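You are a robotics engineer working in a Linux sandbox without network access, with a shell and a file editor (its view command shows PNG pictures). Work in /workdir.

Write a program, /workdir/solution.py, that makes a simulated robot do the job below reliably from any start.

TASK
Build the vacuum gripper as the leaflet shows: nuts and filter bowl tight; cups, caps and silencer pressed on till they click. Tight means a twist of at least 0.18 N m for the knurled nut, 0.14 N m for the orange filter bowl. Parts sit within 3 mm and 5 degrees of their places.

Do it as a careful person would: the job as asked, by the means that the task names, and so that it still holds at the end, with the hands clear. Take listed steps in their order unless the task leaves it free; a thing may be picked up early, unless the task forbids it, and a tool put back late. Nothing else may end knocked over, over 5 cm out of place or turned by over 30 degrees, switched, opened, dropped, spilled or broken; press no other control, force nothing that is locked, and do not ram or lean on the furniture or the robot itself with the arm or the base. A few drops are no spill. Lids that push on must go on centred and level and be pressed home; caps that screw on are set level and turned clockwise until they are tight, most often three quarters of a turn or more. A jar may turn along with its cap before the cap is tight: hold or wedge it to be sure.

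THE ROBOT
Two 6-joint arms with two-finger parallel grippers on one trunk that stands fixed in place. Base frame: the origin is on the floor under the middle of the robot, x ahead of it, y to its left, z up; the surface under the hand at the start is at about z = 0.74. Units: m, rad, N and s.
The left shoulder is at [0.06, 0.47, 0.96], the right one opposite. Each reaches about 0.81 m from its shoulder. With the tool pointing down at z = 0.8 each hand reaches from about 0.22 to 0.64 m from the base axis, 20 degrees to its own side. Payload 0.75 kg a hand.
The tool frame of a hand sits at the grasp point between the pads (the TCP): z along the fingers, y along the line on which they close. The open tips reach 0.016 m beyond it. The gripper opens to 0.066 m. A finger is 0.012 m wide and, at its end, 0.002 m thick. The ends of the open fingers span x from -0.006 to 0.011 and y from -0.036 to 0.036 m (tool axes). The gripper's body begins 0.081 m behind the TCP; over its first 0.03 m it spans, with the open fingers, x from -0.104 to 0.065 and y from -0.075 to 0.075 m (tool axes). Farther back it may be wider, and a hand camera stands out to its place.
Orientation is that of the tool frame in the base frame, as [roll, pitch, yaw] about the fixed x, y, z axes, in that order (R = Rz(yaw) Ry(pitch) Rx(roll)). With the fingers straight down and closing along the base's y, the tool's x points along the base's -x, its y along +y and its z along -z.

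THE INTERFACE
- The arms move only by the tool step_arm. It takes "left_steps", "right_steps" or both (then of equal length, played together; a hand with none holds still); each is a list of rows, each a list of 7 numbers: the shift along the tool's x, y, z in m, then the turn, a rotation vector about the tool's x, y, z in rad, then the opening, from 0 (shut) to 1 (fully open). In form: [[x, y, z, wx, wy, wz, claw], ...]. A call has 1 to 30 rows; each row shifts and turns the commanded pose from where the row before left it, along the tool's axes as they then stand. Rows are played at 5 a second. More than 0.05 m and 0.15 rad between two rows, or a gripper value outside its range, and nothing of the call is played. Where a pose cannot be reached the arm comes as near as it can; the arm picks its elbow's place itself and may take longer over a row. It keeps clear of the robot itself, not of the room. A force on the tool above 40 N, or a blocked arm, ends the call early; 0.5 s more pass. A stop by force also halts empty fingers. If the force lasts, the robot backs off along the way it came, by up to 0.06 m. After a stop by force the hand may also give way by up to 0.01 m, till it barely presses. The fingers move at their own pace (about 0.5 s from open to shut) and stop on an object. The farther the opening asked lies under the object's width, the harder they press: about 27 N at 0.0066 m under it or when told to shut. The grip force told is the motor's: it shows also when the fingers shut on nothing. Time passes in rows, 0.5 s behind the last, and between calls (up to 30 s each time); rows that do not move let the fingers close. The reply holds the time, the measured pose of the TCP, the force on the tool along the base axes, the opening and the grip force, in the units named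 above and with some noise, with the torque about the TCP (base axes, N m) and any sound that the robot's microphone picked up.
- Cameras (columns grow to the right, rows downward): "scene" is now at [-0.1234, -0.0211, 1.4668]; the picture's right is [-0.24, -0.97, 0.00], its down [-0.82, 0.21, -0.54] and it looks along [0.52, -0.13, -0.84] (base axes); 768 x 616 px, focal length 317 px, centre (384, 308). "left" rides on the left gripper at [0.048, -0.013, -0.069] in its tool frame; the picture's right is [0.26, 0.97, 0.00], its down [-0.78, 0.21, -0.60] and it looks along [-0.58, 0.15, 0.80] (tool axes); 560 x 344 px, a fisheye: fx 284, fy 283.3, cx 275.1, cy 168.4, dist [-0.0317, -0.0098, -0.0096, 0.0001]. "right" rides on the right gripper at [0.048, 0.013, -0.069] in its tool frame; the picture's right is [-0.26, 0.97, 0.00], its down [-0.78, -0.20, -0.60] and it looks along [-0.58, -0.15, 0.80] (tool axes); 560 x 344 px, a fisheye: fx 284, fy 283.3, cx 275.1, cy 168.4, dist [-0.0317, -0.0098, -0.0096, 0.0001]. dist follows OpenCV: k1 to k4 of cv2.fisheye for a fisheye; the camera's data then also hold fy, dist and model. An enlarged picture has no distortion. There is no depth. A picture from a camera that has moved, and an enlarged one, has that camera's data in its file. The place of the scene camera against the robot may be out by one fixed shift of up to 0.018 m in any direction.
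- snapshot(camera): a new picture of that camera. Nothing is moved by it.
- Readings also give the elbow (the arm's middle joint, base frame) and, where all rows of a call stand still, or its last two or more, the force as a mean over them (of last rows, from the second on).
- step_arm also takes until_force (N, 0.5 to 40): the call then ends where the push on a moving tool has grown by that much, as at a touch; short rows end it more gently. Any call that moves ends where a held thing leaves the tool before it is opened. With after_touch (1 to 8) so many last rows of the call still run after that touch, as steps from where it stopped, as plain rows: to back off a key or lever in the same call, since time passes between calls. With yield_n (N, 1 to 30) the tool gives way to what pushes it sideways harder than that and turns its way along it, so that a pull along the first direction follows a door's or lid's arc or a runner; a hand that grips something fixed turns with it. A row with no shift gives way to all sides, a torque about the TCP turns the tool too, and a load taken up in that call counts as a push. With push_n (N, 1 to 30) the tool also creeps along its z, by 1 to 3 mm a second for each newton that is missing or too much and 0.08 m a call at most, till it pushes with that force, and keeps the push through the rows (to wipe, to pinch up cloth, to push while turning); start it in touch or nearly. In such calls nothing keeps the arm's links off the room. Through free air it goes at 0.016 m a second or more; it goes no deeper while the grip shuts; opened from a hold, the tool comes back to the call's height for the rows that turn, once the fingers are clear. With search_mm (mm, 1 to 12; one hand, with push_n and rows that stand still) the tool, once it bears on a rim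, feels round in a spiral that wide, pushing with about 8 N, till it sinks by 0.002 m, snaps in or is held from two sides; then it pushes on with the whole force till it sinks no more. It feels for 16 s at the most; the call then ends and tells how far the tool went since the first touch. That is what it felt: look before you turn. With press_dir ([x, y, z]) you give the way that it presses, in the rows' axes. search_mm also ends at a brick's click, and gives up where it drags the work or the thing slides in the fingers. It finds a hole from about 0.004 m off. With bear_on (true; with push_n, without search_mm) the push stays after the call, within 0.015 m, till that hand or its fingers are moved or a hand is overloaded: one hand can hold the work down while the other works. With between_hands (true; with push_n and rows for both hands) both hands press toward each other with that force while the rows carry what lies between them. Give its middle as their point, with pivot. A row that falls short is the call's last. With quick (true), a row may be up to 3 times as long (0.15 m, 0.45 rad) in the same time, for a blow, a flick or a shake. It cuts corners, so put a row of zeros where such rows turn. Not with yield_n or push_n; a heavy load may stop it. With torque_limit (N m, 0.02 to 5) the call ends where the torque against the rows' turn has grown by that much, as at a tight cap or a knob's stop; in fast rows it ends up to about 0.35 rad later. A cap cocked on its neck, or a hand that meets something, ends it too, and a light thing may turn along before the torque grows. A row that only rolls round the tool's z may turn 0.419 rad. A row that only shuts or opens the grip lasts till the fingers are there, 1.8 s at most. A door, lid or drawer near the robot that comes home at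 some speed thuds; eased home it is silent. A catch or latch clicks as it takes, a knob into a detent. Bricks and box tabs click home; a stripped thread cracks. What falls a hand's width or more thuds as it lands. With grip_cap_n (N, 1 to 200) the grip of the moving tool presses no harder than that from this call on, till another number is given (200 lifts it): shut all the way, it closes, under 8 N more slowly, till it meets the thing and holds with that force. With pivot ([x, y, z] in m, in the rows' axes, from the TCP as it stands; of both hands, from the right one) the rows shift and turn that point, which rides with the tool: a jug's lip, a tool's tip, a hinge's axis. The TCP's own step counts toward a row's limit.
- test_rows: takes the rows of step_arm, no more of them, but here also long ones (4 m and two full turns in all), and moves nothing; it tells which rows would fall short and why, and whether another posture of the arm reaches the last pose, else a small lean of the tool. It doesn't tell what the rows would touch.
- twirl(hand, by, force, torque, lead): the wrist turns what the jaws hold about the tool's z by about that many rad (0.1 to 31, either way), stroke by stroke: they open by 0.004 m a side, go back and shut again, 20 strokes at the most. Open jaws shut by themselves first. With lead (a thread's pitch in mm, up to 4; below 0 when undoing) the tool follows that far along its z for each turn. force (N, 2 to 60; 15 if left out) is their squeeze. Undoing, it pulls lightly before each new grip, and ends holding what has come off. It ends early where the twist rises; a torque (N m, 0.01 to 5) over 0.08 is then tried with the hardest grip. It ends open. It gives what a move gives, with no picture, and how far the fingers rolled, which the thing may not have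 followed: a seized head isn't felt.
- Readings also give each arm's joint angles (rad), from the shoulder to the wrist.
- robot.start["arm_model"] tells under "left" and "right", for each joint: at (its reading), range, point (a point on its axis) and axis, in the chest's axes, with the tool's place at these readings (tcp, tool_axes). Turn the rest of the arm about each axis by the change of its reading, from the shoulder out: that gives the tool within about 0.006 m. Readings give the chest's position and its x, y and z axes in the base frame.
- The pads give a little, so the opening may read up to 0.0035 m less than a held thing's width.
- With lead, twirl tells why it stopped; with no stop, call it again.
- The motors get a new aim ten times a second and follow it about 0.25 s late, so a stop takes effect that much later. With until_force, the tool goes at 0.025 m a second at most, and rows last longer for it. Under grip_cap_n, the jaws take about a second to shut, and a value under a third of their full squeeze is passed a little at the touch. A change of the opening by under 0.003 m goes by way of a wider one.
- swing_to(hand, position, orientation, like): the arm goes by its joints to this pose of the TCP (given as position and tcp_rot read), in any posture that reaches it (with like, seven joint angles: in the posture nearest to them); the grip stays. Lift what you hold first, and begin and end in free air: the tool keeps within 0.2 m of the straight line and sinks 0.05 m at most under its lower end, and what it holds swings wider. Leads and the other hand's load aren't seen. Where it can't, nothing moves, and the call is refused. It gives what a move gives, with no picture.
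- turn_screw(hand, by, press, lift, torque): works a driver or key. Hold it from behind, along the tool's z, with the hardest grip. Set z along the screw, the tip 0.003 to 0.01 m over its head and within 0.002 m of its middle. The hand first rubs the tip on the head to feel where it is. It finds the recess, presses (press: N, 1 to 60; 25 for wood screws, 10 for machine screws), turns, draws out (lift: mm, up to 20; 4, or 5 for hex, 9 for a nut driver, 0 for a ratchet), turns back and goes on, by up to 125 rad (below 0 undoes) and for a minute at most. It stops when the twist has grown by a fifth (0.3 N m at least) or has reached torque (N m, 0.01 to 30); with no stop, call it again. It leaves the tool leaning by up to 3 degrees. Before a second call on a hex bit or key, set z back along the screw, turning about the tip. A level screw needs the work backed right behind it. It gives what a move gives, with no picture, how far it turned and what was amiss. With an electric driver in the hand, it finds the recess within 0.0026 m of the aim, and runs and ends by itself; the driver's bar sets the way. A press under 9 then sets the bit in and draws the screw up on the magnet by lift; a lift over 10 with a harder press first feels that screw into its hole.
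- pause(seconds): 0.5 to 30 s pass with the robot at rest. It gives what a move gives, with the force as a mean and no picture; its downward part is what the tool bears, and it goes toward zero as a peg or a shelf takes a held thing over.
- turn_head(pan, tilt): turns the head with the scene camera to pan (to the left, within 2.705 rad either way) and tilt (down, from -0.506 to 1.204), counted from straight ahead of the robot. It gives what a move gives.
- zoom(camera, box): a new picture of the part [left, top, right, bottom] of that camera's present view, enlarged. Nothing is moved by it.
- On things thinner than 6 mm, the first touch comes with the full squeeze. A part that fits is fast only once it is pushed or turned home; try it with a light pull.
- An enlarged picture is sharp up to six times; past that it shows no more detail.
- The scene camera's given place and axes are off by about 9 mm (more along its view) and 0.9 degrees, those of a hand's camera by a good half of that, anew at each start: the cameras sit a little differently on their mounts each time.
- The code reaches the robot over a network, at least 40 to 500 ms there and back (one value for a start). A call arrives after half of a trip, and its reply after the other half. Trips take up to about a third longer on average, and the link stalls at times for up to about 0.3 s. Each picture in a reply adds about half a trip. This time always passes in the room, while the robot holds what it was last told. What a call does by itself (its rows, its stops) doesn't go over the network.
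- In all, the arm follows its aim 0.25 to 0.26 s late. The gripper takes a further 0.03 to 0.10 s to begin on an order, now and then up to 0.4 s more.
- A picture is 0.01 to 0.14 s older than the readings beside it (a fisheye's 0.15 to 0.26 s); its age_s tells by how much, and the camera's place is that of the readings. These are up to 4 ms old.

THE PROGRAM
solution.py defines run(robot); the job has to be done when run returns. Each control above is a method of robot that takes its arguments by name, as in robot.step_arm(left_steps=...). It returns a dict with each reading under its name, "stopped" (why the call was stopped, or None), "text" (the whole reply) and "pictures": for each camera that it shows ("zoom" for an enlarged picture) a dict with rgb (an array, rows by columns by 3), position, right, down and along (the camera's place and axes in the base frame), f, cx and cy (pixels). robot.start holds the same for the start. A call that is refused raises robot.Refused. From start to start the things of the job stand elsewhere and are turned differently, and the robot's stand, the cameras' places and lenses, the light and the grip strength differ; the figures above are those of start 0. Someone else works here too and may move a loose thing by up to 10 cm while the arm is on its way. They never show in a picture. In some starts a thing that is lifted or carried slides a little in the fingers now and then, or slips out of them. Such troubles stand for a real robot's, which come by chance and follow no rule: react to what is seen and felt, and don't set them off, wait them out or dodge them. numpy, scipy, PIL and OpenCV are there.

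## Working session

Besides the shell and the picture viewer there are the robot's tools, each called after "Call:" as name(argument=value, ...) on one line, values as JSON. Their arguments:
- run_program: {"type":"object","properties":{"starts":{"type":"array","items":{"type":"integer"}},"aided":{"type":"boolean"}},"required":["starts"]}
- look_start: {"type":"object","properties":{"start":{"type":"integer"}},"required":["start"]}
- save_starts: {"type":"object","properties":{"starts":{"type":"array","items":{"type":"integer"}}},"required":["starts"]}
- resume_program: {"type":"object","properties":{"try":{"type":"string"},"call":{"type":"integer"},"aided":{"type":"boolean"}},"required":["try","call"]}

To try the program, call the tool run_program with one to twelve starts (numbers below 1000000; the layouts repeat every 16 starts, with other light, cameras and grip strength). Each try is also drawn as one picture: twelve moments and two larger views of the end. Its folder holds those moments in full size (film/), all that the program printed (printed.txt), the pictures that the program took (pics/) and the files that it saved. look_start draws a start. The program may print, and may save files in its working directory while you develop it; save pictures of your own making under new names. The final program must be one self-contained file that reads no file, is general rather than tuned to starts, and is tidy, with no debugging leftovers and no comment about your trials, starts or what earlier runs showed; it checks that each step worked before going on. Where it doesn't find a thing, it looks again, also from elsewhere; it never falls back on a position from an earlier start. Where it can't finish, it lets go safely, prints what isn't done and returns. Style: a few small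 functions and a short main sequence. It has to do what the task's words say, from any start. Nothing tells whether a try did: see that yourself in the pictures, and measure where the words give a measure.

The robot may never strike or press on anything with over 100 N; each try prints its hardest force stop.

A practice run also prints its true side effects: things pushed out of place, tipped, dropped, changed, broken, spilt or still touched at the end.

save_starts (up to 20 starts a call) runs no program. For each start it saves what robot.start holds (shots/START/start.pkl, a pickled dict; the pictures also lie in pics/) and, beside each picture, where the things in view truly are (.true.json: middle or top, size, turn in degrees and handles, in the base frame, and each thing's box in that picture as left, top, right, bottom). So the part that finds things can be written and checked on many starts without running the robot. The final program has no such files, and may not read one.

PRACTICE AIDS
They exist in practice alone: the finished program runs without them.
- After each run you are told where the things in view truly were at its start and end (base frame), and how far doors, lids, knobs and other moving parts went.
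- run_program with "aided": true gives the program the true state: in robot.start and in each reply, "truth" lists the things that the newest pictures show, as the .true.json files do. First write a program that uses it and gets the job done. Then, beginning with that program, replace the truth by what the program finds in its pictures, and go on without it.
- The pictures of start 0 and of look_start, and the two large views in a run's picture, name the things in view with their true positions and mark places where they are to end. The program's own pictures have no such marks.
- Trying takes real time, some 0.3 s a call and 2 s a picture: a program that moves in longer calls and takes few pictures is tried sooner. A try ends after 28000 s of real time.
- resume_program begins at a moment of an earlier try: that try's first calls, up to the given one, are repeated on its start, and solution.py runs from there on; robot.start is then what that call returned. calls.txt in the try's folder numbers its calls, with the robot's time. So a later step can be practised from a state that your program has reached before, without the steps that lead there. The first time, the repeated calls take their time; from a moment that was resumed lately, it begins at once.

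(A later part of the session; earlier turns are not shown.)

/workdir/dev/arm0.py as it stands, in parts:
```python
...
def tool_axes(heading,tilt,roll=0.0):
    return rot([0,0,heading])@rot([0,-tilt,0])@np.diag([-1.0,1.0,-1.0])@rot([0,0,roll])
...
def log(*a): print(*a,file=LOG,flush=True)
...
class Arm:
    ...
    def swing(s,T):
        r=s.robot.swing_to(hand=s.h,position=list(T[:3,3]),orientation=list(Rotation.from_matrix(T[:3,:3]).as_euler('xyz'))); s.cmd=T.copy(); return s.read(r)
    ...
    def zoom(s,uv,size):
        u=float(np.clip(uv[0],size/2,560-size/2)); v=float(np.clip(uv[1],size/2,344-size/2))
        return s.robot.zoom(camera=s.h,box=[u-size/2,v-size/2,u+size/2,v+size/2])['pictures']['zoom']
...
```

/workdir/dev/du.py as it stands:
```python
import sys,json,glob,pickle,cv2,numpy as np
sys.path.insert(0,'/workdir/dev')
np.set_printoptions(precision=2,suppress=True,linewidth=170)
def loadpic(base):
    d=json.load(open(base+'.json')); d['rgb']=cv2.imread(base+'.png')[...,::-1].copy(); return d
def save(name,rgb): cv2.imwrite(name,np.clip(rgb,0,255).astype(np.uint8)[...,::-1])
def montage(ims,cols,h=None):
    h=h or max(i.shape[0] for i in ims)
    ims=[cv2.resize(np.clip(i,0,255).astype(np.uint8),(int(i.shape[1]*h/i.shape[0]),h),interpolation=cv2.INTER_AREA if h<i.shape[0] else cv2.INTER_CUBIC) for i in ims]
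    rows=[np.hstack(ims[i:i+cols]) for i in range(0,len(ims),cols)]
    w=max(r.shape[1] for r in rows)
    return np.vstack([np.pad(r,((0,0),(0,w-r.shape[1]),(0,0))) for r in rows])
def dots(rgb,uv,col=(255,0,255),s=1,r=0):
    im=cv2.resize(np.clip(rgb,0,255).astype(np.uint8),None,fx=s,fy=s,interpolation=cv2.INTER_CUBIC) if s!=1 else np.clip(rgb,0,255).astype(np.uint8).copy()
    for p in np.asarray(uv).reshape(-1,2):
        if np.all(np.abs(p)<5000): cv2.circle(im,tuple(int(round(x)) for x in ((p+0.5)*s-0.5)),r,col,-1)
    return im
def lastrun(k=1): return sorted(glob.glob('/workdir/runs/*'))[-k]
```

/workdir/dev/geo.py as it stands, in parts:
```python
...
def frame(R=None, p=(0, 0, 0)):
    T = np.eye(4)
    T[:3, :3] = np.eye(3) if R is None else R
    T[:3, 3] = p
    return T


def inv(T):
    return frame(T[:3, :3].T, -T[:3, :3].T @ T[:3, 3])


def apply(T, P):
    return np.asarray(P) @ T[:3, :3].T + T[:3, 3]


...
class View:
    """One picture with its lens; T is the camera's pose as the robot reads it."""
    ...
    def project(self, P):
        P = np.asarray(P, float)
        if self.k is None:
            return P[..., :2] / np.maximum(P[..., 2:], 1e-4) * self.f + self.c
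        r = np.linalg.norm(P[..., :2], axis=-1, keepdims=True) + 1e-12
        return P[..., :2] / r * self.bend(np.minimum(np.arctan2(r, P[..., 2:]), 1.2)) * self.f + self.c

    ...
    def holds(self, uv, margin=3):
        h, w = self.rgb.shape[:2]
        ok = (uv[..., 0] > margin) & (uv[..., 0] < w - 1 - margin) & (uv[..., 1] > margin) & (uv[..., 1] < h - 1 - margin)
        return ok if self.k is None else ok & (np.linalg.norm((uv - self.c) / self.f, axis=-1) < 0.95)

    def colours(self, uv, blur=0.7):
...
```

View /tmp/a.png

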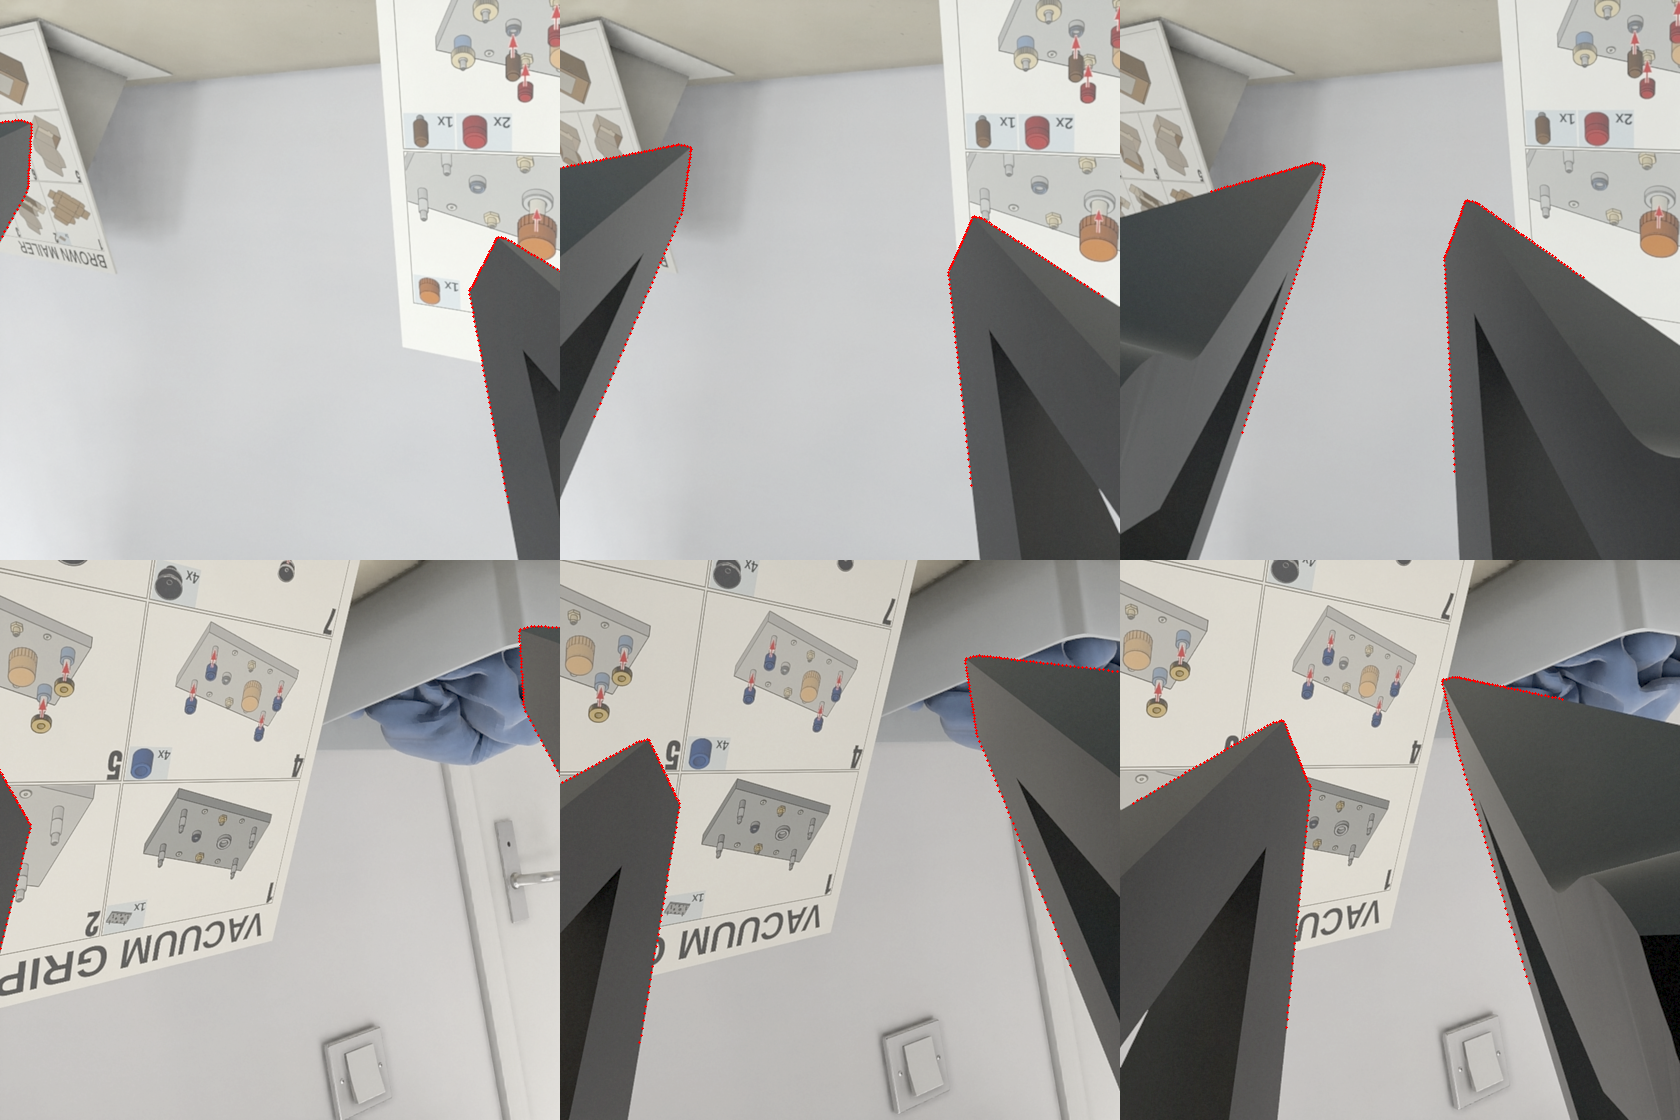

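```bash
cd /workdir
cat runs/008_start13/log.txt | cut -c1-130; python3 - <<'E'
import pickle
st=pickle.load(open('/workdir/shots/13/start.pkl','rb')); print(st['arm_model']['right'])
E
```

```text
0 2.0 read [  2. -11.  13.   0.   2.   4.] pos [-2.6 -1.1  2.2] tau -0.34
0 4.0 read [ 2. -9. 10.  0.  2.  4.] pos [-2.3 -0.3  1.9] tau 0.33
0 6.0 read [ 2. -9.  8.  7.  2. -2.] pos [-3.1  0.5  2. ] tau 0.32
0 8.0 read [ 4. -9.  8.  7.  2. -2.] pos [-3.6  1.4  2. ] tau -0.15
0 10.0 read [ 7. -7.  8.  7.  2. -1.] pos [-4.9  3.2  2.1] tau -0.08
0 12.0 read [ 7. -7.  8.  7.  2. -1.] pos [-4.9  3.4  2. ] tau -0.48
0 14.0 read [10. -6.  8.  7.  2. -1.] pos [-6.2  4.5  0.9] tau -0.5
0 16.0 read [12. -6.  4.  7.  4. -1.] pos [-7.   5.2  1.2] tau 0.15
0 14.0 read [14. -4.  3.  7.  6. -1.] pos [-7.5  6.1  1. ] tau 0.32
0 12.0 read [14. -4.  1.  7.  6. -2.] pos [-7.4  6.2  1.3] tau 0.19
0 10.0 read [12. -2. -3.  7.  8. -6.] pos [-6.   5.8  1.7] tau 0.2
0 8.0 read [ 9. -2. -3.  7.  8. -6.] pos [-5.4  4.7  1.3] tau -0.23
0 6.0 read [ 7. -2. -3.  9.  8. -6.] pos [-4.1  3.6  1.1] tau 0.28
0 4.0 read [ 7. -2. -3.  9.  8. -6.] pos [-4.   3.7  1. ] tau -0.12
0 2.0 read [ 2. -2. -3. 10.  8. -8.] pos [-2.4  2.1  1.2] tau 0.21
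0 0.0 read [ 2. -0. -3. 10.  8. -8.] pos [-2.2  1.9  1.1] tau 0.42
1 6.0 read [ 2. -0. -3.  7.  4. -1.] pos [-1.4  1.5  0.9] tau -1.8
1 12.0 read [ 0.  3. -1.  9.  1. -4.] pos [-1.1  1.2 -1.6] tau -1.52
1 18.0 read [ 0. 15. -1.  5.  6. -4.] pos [-2.3 -0.7 -8.9] tau 1.01
1 24.0 read [ 0. 17. -1.  5. -1. -4.] pos [-1.1  0.2 -9.4] tau -1.43
1 30.0 read [ 0. 19.  1.  7. -5. -4.] pos [ -1.8   0.2 -11.6] tau -2.94
1 36.0 read [ 0. 28.  3.  7.  6. -4.] pos [ -4.   -2.1 -18.5] tau 0.73
1 42.0 read [ 0. 31.  1.  7.  2. -4.] pos [ -3.8  -1.7 -20.7] tau -0.91
1 48.0 read [ 0. 43.  1.  9.  4. -4.] pos [ -4.9  -2.6 -27.3] tau 1.58
1 42.0 read [ 0. 43. -3.  9.  9. -4.] pos [ -4.8  -2.5 -26.7] tau 0.89
1 36.0 read [ 0. 43. -6.  9.  9. -4.] pos [ -4.1  -2.2 -25.6] tau 1.15
1 30.0 read [ 0. 43. -6.  3.  9. -4.] pos [ -3.4  -2.5 -25.4] tau 0.11
1 24.0 read [ 0. 43. -6.  2.  8. -2.] pos [ -3.   -2.3 -25. ] tau 0.32
1 18.0 read [ 0. 43. -6.  2.  9. -2.] pos [ -3.2  -2.6 -24.9] tau 2.23
1 12.0 read [ 0. 40. -6.  3.  4. -2.] pos [ -2.4  -1.5 -22.9] tau 1.24
1 6.0 read [ 0. 31. -6.  7.  2. -4.] pos [ -2.2  -0.4 -17.6] tau -0.5
1 0.0 read [ 0. 29. -4.  7.  6. -4.] pos [ -2.3  -0.9 -16.8] tau 3.82
2 5.0 read [ 0. 28. -4.  7.  6. -4.] pos [ -2.2  -0.9 -16.4] tau -1.39
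2 10.0 read [ 0. 26. -1.  9.  4. -4.] pos [ -2.9  -1.3 -15.7] tau -4.46
2 15.0 read [ 0. 24.  8.  3.  2. -4.] pos [ -3.7  -2.9 -17.5] tau -2.52
2 20.0 read [-3. 22. 11. 10.  2. -9.] pos [ -4.3  -4.  -18.7] tau -4.18
2 25.0 read [-3. 22. 16.  5.  2. -8.] pos [ -4.7  -5.6 -20.1] tau -3.76
2 30.0 read [-3. 22. 20.  5.  8. -8.] pos [ -5.8  -6.5 -21.3] tau -0.17
2 35.0 read [-3. 22. 30.  5.  1. -6.] pos [ -7.3  -8.  -25. ] tau -4.38
2 40.0 read [-3. 21. 32. 10.  1. -8.] pos [ -8.3  -7.5 -25. ] tau -3.39
2 35.0 read [-3. 21. 34.  9.  6. -6.] pos [ -8.7  -8.6 -25.2] tau -1.36
2 30.0 read [-3. 21. 32.  7.  4. -4.] pos [ -8.2  -8.2 -24.4] tau 2.71
2 25.0 read [-2. 19. 27.  2.  8. -2.] pos [ -7.1  -8.  -22.4] tau 1.69
2 20.0 read [-2. 19. 18.  2.  6. -2.] pos [ -4.8  -6.2 -18.8] tau 2.52
2 15.0 read [-2. 19. 11.  3. 11. -2.] pos [ -4.1  -5.2 -16.6] tau 2.91
2 10.0 read [-2. 19.  4.  3.  4. -2.] pos [ -2.1  -3.2 -13.8] tau -1.24
2 5.0 read [-2. 17.  4.  3.  8. -2.] pos [ -2.6  -3.6 -13.8] tau 2.14
2 0.0 read [-2. 17.  3.  7.  4. -2.] pos [ -1.8  -2.5 -12.5] tau -1.07
3 3.0 read [-2. 17.  3.  7.  4. -2.] pos [ -1.7  -2.4 -12.1] tau -0.09
3 6.0 read [-2. 17.  3.  7.  2. -2.] pos [ -1.8  -2.4 -12. ] tau -0.08
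3 9.0 read [-2. 17.  3. 12. -1. -2.] pos [ -1.7  -1.2 -11.2] tau -0.16
3 12.0 read [-2. 15.  3. 14. -1. -2.] pos [ -1.7  -1.1 -11. ] tau -0.06
3 15.0 read [-2. 15.  3. 17.  4. -2.] pos [ -2.9  -1.3 -11.3] tau -0.05
3 18.0 read [-2. 15.  3. 17.  4. -2.] pos [ -2.8  -1.1 -10.9] tau 0.03
3 15.0 read [-2. 15.  1. 17.  6. -2.] pos [ -2.7  -1.  -10.4] tau -0.06
3 12.0 read [-2. 15.  1. 17.  6. -2.] pos [ -2.7  -1.  -10.1] tau -0.15
3 9.0 read [-2. 15.  1. 17.  6. -2.] pos [-2.6 -0.9 -9.8] tau -0.22
3 6.0 read [-2. 15. -4. 12.  9. -1.] pos [-1.6 -1.1 -8.2] tau 0.02
3 3.0 read [-2. 14. -4.  9.  9. -1.] pos [-1.2 -1.1 -7.8] tau 0.1
3 -0.0 read [-2. 14. -6.  9.  9. -1.] pos [-0.9 -0.8 -7.6] tau 0.13
4 3.0 read [-2. 14. -6.  9.  8. -4.] pos [-0.7 -0.5 -7.3] tau -1.52
4 6.0 read [-2. 14. -6.  9.  8. -4.] pos [-0.6 -0.4 -7.2] tau -2.39
4 9.0 read [-2. 14. -3.  9.  6. -4.] pos [-1.  -1.  -8.2] tau -2.0
4 12.0 read [-2. 14.  1.  9.  8. -4.] pos [-2.3 -1.8 -9.5] tau -1.37
4 15.0 read [-2. 14.  1.  9.  9. -4.] pos [-2.6 -2.  -9.5] tau -2.04
4 18.0 read [-2. 14.  1.  9. 11. -4.] pos [-2.8 -2.2 -9.6] tau -2.09
4 15.0 read [-2. 12.  3.  9. 11. -4.] pos [-2.8 -2.5 -9.6] tau -1.4
4 12.0 read [-2. 12.  3.  9. 15. -4.] pos [-3.3 -2.9 -9.8] tau 0.57
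4 9.0 read [-2. 12. -4.  9. 20. -4.] pos [-3.  -2.3 -7.9] tau 1.87
4 6.0 read [-2. 12. -6.  3. 13. -1.] pos [-0.9 -1.7 -6.3] tau -1.35
4 3.0 read [-2. 12. -6.  3. 13. -1.] pos [-0.9 -1.7 -6.2] tau 0.56
4 0.0 read [-2. 12. -6.  3.  6. -1.] pos [ 0.1 -0.8 -5.3] tau -1.25
{'at': [0.9327, 0.4187, 0.0, 1.05819, 0.00262, 1.68145, 0.92502], 'range': [[-3.05433, 3.05433], [-1.81514, 1.22173], [0.0, 0.0], [0.03491, 3.10669], [-3.05433, 3.05433], [-1.8326, 2.19911], [-3.05433, 3.05433]], 'point': [[0.06, -0.47, -0.0481], [0.06, -0.47, 0.0], [0.06, -0.47, 0.0], [0.1651, -0.3283, 0.2499], [0.2837, -0.1684, 0.2686], [0.343, -0.0884, 0.278], [0.3417, -0.0897, 0.1733]], 'axis': [[0.0, 0.0, 1.0], [-0.8032, 0.5957, 0.0], [0.0, 0.0, 0.0], [-0.8032, 0.5957, 0.0], [0.5931, 0.7997, 0.0937], [-0.8034, 0.5955, 0.0027], [-0.0122, -0.0119, -0.9999]], 'slides': [False, False, False, False, False, False, False], 'tcp': [0.3406, -0.0908, 0.0783], 'tool_axes': [[-0.9999, -0.007, 0.0115], [-0.0072, 0.9999, -0.0118], [-0.0114, -0.0119, -0.9999]]}
```

```bash
cd /workdir; cat > solution.py <<'E'
import sys; sys.path.insert(0,'/workdir/dev')
from arm0 import *
def run(robot):
    D={'truth':robot.start.get('truth'),'start':{k:v for k,v in robot.start.items() if k!='pictures'},'z':[],'f':[]}
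    arms=[Arm(robot,h) for h in ('left','right')]
    for a,s in zip(arms,(1,-1)):
        a.swing(frame(tool_axes(0.4*s,0),[0.30,0.58*s,1.02]))
    robot.step_arm(left_steps=[[0]*6+[0.6]],right_steps=[[0]*6+[0.6]])
    r=robot.turn_head(pan=0,tilt=0.9); D['r']={k:v for k,v in r.items() if k!='pictures'}
    p=robot.snapshot(camera='scene'); D['scene']=p['pictures']['scene']; D['t2']=[p.get('truth')]; v=View(D['scene'])
    uv=v.project(apply(inv(v.T),[(x,y,0.76) for x in (0.24,0.74) for y in (-0.56,0.52)])); lo,hi=uv.min(0),uv.max(0); log(lo,hi)
    for y in np.linspace(lo[1],hi[1]-103,2):
        for x in np.linspace(lo[0],hi[0]-128,4):
            p=robot.zoom(camera='scene',box=[x,y,x+128,y+103]); D['z'].append(p['pictures']['zoom']); D['t2'].append(p.get('truth'))
    for a in arms: D['f'].append((a.h,r[a.h+'_gripper_width'],a.zoom((275,172),330)))
    pickle.dump(D,open('D.pkl','wb'))
E
```

```text
(no output)
```

Call:
run_program(starts=[0,1,2,6,10,12], aided=true)

```text
start 0: the program ran to its end; ended at 14 s after 15 calls; force stops 0; side effects: none; picture: runs/009_start0/film.png
truly, at the start (base frame, m): blue spacer middle [0.397, -0.184, 0.756], turned -95.0 degrees; blue spacer middle [0.534, 0.103, 0.756], turned 100.0 degrees; blue spacer middle [0.348, -0.136, 0.756], turned -96.0 degrees; blue spacer middle [0.462, 0.113, 0.756], turned 91.0 degrees; filter cartridge middle [0.435, 0.196, 0.761], turned 49.0 degrees; knurled nut middle [0.644, -0.121, 0.754], turned 6.0 degrees; suction cup middle [0.518, -0.355, 0.761], turned -37.0 degrees; knurled nut middle [0.635, -0.171, 0.754], turned -111.0 degrees; suction cup middle [0.387, -0.438, 0.761], turned 79.0 degrees; knurled nut middle [0.493, 0.214, 0.754], turned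 -129.0 degrees; suction cup middle [0.426, -0.091, 0.761], turned 129.0 degrees; knurled nut middle [0.371, -0.002, 0.754], turned -64.0 degrees; suction cup middle [0.674, -0.411, 0.753], turned 8.0 degrees; red blanking cap middle [0.448, -0.3, 0.756], turned 100.0 degrees; red blanking cap middle [0.399, -0.243, 0.756], turned 146.0 degrees; orange filter bowl middle [0.574, 0.178, 0.764], turned -97.0 degrees
truly, at the end (base frame, m): blue spacer middle [0.397, -0.184, 0.756], turned -95.0 degrees; blue spacer middle [0.534, 0.103, 0.756], turned 100.0 degrees; blue spacer middle [0.348, -0.136, 0.756], turned -96.0 degrees; blue spacer middle [0.462, 0.113, 0.756], turned 91.0 degrees; filter cartridge middle [0.435, 0.196, 0.761], turned 49.0 degrees; knurled nut middle [0.644, -0.121, 0.754], turned 6.0 degrees; suction cup middle [0.518, -0.355, 0.761], turned -37.0 degrees; knurled nut middle [0.635, -0.171, 0.754], turned -111.0 degrees; suction cup middle [0.387, -0.438, 0.761], turned 79.0 degrees; knurled nut middle [0.493, 0.214, 0.754], turned -129.0 degrees; suction cup middle [0.426, -0.091, 0.761], turned 129.0 degrees; knurled nut middle [0.371, -0.002, 0.754], turned -64.0 degrees; suction cup middle [0.674, -0.411, 0.753], turned 8.0 degrees; red blanking cap middle [0.448, -0.3, 0.756], turned 100.0 degrees; red blanking cap middle [0.399, -0.243, 0.756], turned 146.0 degrees; orange filter bowl middle [0.574, 0.178, 0.764], turned -97.0 degrees

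start 1: the program ran to its end; ended at 10 s after 15 calls; force stops 0; side effects: none; picture: runs/009_start1/film.png
truly, at the start (base frame, m): blue spacer middle [0.543, 0.237, 0.756], turned -100.0 degrees; blue spacer middle [0.583, 0.351, 0.756], turned 21.0 degrees; blue spacer middle [0.641, 0.26, 0.756], turned -7.0 degrees; blue spacer middle [0.67, 0.168, 0.749], turned 90.0 degrees; filter cartridge middle [0.443, 0.026, 0.761], turned -59.0 degrees; knurled nut middle [0.371, -0.099, 0.754], turned 131.0 degrees; suction cup middle [0.615, -0.356, 0.761], turned -71.0 degrees; knurled nut middle [0.495, 0.264, 0.754], turned 46.0 degrees; suction cup middle [0.647, -0.054, 0.761], turned 9.0 degrees; knurled nut middle [0.537, 0.169, 0.754], turned -164.0 degrees; suction cup middle [0.394, -0.031, 0.761], turned -110.0 degrees; knurled nut middle [0.348, 0.15, 0.754], turned 18.0 degrees; suction cup middle [0.421, -0.31, 0.761], turned 172.0 degrees; red blanking cap middle [0.428, -0.238, 0.756], turned -158.0 degrees; red blanking cap middle [0.384, 0.041, 0.756], turned -157.0 degrees; orange filter bowl middle [0.423, 0.32, 0.764], turned 146.0 degrees
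truly, at the end (base frame, m): blue spacer middle [0.543, 0.237, 0.756], turned -100.0 degrees; blue spacer middle [0.583, 0.351, 0.756], turned 21.0 degrees; blue spacer middle [0.641, 0.26, 0.756], turned -7.0 degrees; blue spacer middle [0.67, 0.168, 0.749], turned 90.0 degrees; filter cartridge middle [0.443, 0.026, 0.761], turned -59.0 degrees; knurled nut middle [0.371, -0.099, 0.754], turned 131.0 degrees; suction cup middle [0.615, -0.356, 0.761], turned -71.0 degrees; knurled nut middle [0.495, 0.264, 0.754], turned 46.0 degrees; suction cup middle [0.647, -0.054, 0.761], turned 9.0 degrees; knurled nut middle [0.537, 0.169, 0.754], turned -164.0 degrees; suction cup middle [0.394, -0.031, 0.761], turned -110.0 degrees; knurled nut middle [0.348, 0.15, 0.754], turned 18.0 degrees; suction cup middle [0.421, -0.31, 0.761], turned 172.0 degrees; red blanking cap middle [0.428, -0.238, 0.756], turned -158.0 degrees; red blanking cap middle [0.384, 0.041, 0.756], turned -157.0 degrees; orange filter bowl middle [0.423, 0.32, 0.764], turned 146.0 degrees

start 2: the program ran to its end; ended at 12 s after 15 calls; force stops 0; side effects: none; picture: runs/009_start2/film.png
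truly, at the start (base frame, m): blue spacer middle [0.61, 0.198, 0.748], turned -40.0 degrees; blue spacer middle [0.318, 0.189, 0.756], turned 149.0 degrees; blue spacer middle [0.484, 0.116, 0.756], turned -134.0 degrees; blue spacer middle [0.368, -0.104, 0.756], turned 160.0 degrees; filter cartridge middle [0.434, 0.072, 0.761], turned 62.0 degrees; knurled nut middle [0.605, 0.124, 0.751], turned 166.0 degrees; suction cup middle [0.598, -0.049, 0.761], turned -95.0 degrees; knurled nut middle [0.513, 0.309, 0.754], turned 119.0 degrees; suction cup middle [0.323, -0.2, 0.761], turned -27.0 degrees; knurled nut middle [0.376, 0.31, 0.754], turned -127.0 degrees; suction cup middle [0.557, -0.31, 0.761], turned 29.0 degrees; knurled nut middle [0.451, 0.323, 0.754], turned 52.0 degrees; suction cup middle [0.42, -0.309, 0.761], turned -109.0 degrees; red blanking cap middle [0.318, -0.021, 0.756], turned 65.0 degrees; red blanking cap middle [0.288, -0.327, 0.756], turned -61.0 degrees; orange filter bowl middle [0.31, 0.106, 0.764], turned 54.0 degrees
truly, at the end (base frame, m): blue spacer middle [0.61, 0.198, 0.748], turned -40.0 degrees; blue spacer middle [0.318, 0.189, 0.756], turned 149.0 degrees; blue spacer middle [0.484, 0.116, 0.756], turned -134.0 degrees; blue spacer middle [0.368, -0.104, 0.756], turned 160.0 degrees; filter cartridge middle [0.434, 0.072, 0.761], turned 62.0 degrees; knurled nut middle [0.605, 0.124, 0.751], turned 166.0 degrees; suction cup middle [0.598, -0.049, 0.761], turned -95.0 degrees; knurled nut middle [0.513, 0.309, 0.754], turned 119.0 degrees; suction cup middle [0.323, -0.2, 0.761], turned -27.0 degrees; knurled nut middle [0.376, 0.31, 0.754], turned -127.0 degrees; suction cup middle [0.557, -0.31, 0.761],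 turned 29.0 degrees; knurled nut middle [0.451, 0.323, 0.754], turned 52.0 degrees; suction cup middle [0.42, -0.309, 0.761], turned -109.0 degrees; red blanking cap middle [0.318, -0.021, 0.756], turned 65.0 degrees; red blanking cap middle [0.288, -0.327, 0.756], turned -61.0 degrees; orange filter bowl middle [0.31, 0.106, 0.764], turned 54.0 degrees

start 6: the program ran to its end; ended at 11 s after 15 calls; force stops 0; side effects: none; picture: runs/009_start6/film.png
truly, at the start (base frame, m): blue spacer middle [0.558, 0.31, 0.756], turned 39.0 degrees; blue spacer middle [0.398, 0.192, 0.756], turned -45.0 degrees; blue spacer middle [0.583, 0.237, 0.756], turned 1.0 degrees; blue spacer middle [0.474, 0.305, 0.756], turned 143.0 degrees; filter cartridge middle [0.568, 0.275, 0.761], turned -72.0 degrees; knurled nut middle [0.525, 0.251, 0.754], turned 37.0 degrees; suction cup middle [0.528, -0.254, 0.761], turned 178.0 degrees; knurled nut middle [0.333, -0.06, 0.754], turned 22.0 degrees; suction cup middle [0.616, -0.338, 0.754], turned 115.0 degrees; knurled nut middle [0.355, 0.036, 0.754], turned -179.0 degrees; suction cup middle [0.427, -0.368, 0.761], turned 24.0 degrees; knurled nut middle [0.342, 0.178, 0.754], turned 73.0 degrees; suction cup middle [0.375, -0.213, 0.761], turned 101.0 degrees; red blanking cap middle [0.543, -0.356, 0.756], turned -144.0 degrees; red blanking cap middle [0.291, -0.063, 0.756], turned -85.0 degrees; orange filter bowl middle [0.324, 0.091, 0.764], turned 8.0 degrees
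truly, at the end (base frame, m): blue spacer middle [0.558, 0.31, 0.756], turned 39.0 degrees; blue spacer middle [0.398, 0.192, 0.756], turned -45.0 degrees; blue spacer middle [0.583, 0.237, 0.756], turned 1.0 degrees; blue spacer middle [0.474, 0.305, 0.756], turned 143.0 degrees; filter cartridge middle [0.568, 0.275, 0.761], turned -72.0 degrees; knurled nut middle [0.525, 0.251, 0.754], turned 37.0 degrees; suction cup middle [0.528, -0.254, 0.761], turned 178.0 degrees; knurled nut middle [0.333, -0.06, 0.754], turned 22.0 degrees; suction cup middle [0.616, -0.338, 0.754], turned 115.0 degrees; knurled nut middle [0.355, 0.036, 0.754], turned -179.0 degrees; suction cup middle [0.427, -0.368, 0.761], turned 24.0 degrees; knurled nut middle [0.342, 0.178, 0.754], turned 73.0 degrees; suction cup middle [0.375, -0.213, 0.761], turned 101.0 degrees; red blanking cap middle [0.543, -0.356, 0.756], turned -144.0 degrees; red blanking cap middle [0.291, -0.063, 0.756], turned -85.0 degrees; orange filter bowl middle [0.324, 0.091, 0.764], turned 8.0 degrees

start 10: the program ran to its end; ended at 7 s after 15 calls; force stops 0; side effects: none; picture: runs/009_start10/film.png
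truly, at the start (base frame, m): blue spacer middle [0.385, -0.026, 0.756], turned 87.0 degrees; blue spacer middle [0.641, 0.224, 0.748], turned -62.0 degrees; blue spacer middle [0.395, 0.027, 0.756], turned 146.0 degrees; blue spacer middle [0.443, 0.209, 0.756], turned -168.0 degrees; filter cartridge middle [0.499, 0.167, 0.761], turned 104.0 degrees; knurled nut middle [0.336, -0.078, 0.754], turned 86.0 degrees; suction cup middle [0.577, -0.246, 0.761], turned -132.0 degrees; knurled nut middle [0.322, 0.232, 0.754], turned 13.0 degrees; suction cup middle [0.616, -0.336, 0.753], turned -10.0 degrees; knurled nut middle [0.584, 0.201, 0.754], turned -91.0 degrees; suction cup middle [0.34, -0.318, 0.761], turned -21.0 degrees; knurled nut middle [0.403, 0.257, 0.754], turned -155.0 degrees; suction cup middle [0.432, -0.277, 0.761], turned 10.0 degrees; red blanking cap middle [0.33, -0.012, 0.756], turned 118.0 degrees; red blanking cap middle [0.614, -0.172, 0.748], turned 90.0 degrees; orange filter bowl middle [0.474, 0.358, 0.757], turned -3.0 degrees
truly, at the end (base frame, m): blue spacer middle [0.385, -0.026, 0.756], turned 87.0 degrees; blue spacer middle [0.641, 0.224, 0.748], turned -62.0 degrees; blue spacer middle [0.395, 0.027, 0.756], turned 146.0 degrees; blue spacer middle [0.443, 0.209, 0.756], turned -168.0 degrees; filter cartridge middle [0.499, 0.167, 0.761], turned 104.0 degrees; knurled nut middle [0.336, -0.078, 0.754], turned 86.0 degrees; suction cup middle [0.577, -0.246, 0.761], turned -132.0 degrees; knurled nut middle [0.322, 0.232, 0.754], turned 13.0 degrees; suction cup middle [0.616, -0.336, 0.753], turned -10.0 degrees; knurled nut middle [0.584, 0.201, 0.754], turned -91.0 degrees; suction cup middle [0.34, -0.318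, 0.761], turned -21.0 degrees; knurled nut middle [0.403, 0.257, 0.754], turned -155.0 degrees; suction cup middle [0.432, -0.277, 0.761], turned 10.0 degrees; red blanking cap middle [0.33, -0.012, 0.756], turned 118.0 degrees; red blanking cap middle [0.614, -0.172, 0.748], turned 90.0 degrees; orange filter bowl middle [0.474, 0.358, 0.757], turned -3.0 degrees

start 12: the program ran to its end; ended at 8 s after 15 calls; force stops 0; side effects: none; picture: runs/009_start12/film.png
truly, at the start (base frame, m): blue spacer middle [0.592, -0.152, 0.756], turned 124.0 degrees; blue spacer middle [0.313, 0.161, 0.756], turned 95.0 degrees; blue spacer middle [0.356, -0.112, 0.756], turned 79.0 degrees; blue spacer middle [0.326, 0.28, 0.756], turned 164.0 degrees; filter cartridge middle [0.475, 0.278, 0.761], turned -18.0 degrees; knurled nut middle [0.308, 0.213, 0.754], turned 45.0 degrees; suction cup middle [0.398, -0.397, 0.761], turned -132.0 degrees; knurled nut middle [0.61, 0.203, 0.748], turned -107.0 degrees; suction cup middle [0.523, -0.269, 0.761], turned 109.0 degrees; knurled nut middle [0.48, 0.143, 0.754], turned -59.0 degrees; suction cup middle [0.52, 0.089, 0.761], turned 10.0 degrees; knurled nut middle [0.47, 0.319, 0.754], turned 150.0 degrees; suction cup middle [0.411, -0.326, 0.761], turned -132.0 degrees; red blanking cap middle [0.374, -0.161, 0.756], turned 63.0 degrees; orange filter bowl middle [0.349, -0.001, 0.764], turned -68.0 degrees; bronze silencer middle [0.356, -0.307, 0.766], turned -54.0 degrees
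truly, at the end (base frame, m): blue spacer middle [0.592, -0.152, 0.756], turned 124.0 degrees; blue spacer middle [0.313, 0.161, 0.756], turned 95.0 degrees; blue spacer middle [0.356, -0.112, 0.756], turned 79.0 degrees; blue spacer middle [0.326, 0.28, 0.756], turned 164.0 degrees; filter cartridge middle [0.475, 0.278, 0.761], turned -18.0 degrees; knurled nut middle [0.308, 0.213, 0.754], turned 45.0 degrees; suction cup middle [0.398, -0.397, 0.761], turned -132.0 degrees; knurled nut middle [0.61, 0.203, 0.748], turned -107.0 degrees; suction cup middle [0.523, -0.269, 0.761], turned 109.0 degrees; knurled nut middle [0.48, 0.143, 0.754], turned -59.0 degrees; suction cup middle [0.52, 0.089, 0.761], turned 10.0 degrees; knurled nut middle [0.47, 0.319, 0.754], turned 150.0 degrees; suction cup middle [0.411, -0.326, 0.761], turned -132.0 degrees; red blanking cap middle [0.609, -0.219, 0.748], turned -60.0 degrees; red blanking cap middle [0.374, -0.161, 0.756], turned 63.0 degrees; orange filter bowl middle [0.349, -0.001, 0.764], turned -68.0 degrees
```

```bash
cd /workdir; ls -la --time-style=full-iso runs/*/D.pkl runs/*/log.txt | tail -14
```

```text
-rw-r--r-- 1 agent agent   7561952 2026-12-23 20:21:41.765013818 +0000 runs/008_start13/D.pkl
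-rw-r--r-- 1 agent agent      5016 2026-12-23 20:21:09.313027912 +0000 runs/008_start13/log.txt
-rw-r--r-- 1 agent agent  14689937 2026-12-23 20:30:13.629035408 +0000 runs/009_start0/D.pkl
-rw-r--r-- 1 agent agent        32 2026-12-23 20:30:00.341034847 +0000 runs/009_start0/log.txt
-rw-r--r-- 1 agent agent  14689918 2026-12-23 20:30:10.393035271 +0000 runs/009_start1/D.pkl
-rw-r--r-- 1 agent agent        32 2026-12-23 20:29:58.853034785 +0000 runs/009_start1/log.txt
-rw-r--r-- 1 agent agent  14689928 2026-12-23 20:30:10.689035284 +0000 runs/009_start10/D.pkl
-rw-r--r-- 1 agent agent        32 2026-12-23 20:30:00.553034856 +0000 runs/009_start10/log.txt
-rw-r--r-- 1 agent agent  14689920 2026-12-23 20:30:09.337035227 +0000 runs/009_start12/D.pkl
-rw-r--r-- 1 agent agent        32 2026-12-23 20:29:59.773034824 +0000 runs/009_start12/log.txt
-rw-r--r-- 1 agent agent  14689925 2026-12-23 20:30:38.757036468 +0000 runs/009_start2/D.pkl
-rw-r--r-- 1 agent agent        32 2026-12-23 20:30:27.489035993 +0000 runs/009_start2/log.txt
-rw-r--r-- 1 agent agent  14689934 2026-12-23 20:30:36.549036375 +0000 runs/009_start6/D.pkl
-rw-r--r-- 1 agent agent        32 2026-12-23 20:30:25.717035918 +0000 runs/009_start6/log.txt
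```

```bash
cd /workdir; python3 - <<'E'
import sys; sys.path.insert(0,'dev')
from du import *
from geo import *
def ortho(views,z,res=0.001):
    X,Y=np.meshgrid(np.arange(0.80,0.20,-res),np.arange(0.6,-0.62,-res),indexing='ij'); P=np.stack([X,Y,0*X+z],-1); out=np.zeros((*X.shape,3),np.float32); best=np.full(X.shape,1e9)
    for v in views:
        uv=v.project(apply(inv(v.T),P)); d=np.abs(uv-[384,308]).max(-1); m=v.holds(uv)&(d<best); out[m]=v.colours(uv)[m]; best[m]=d[m]
    return out
ims=[]
for s in (0,6,10,12):
    D=pickle.load(open(f'runs/009_start{s}/D.pkl','rb')); ims.append(ortho([View(z) for z in D['z']],0.755,0.00125))
save('/tmp/a.png',montage(ims,2))
E
```

```text
(no output)
```

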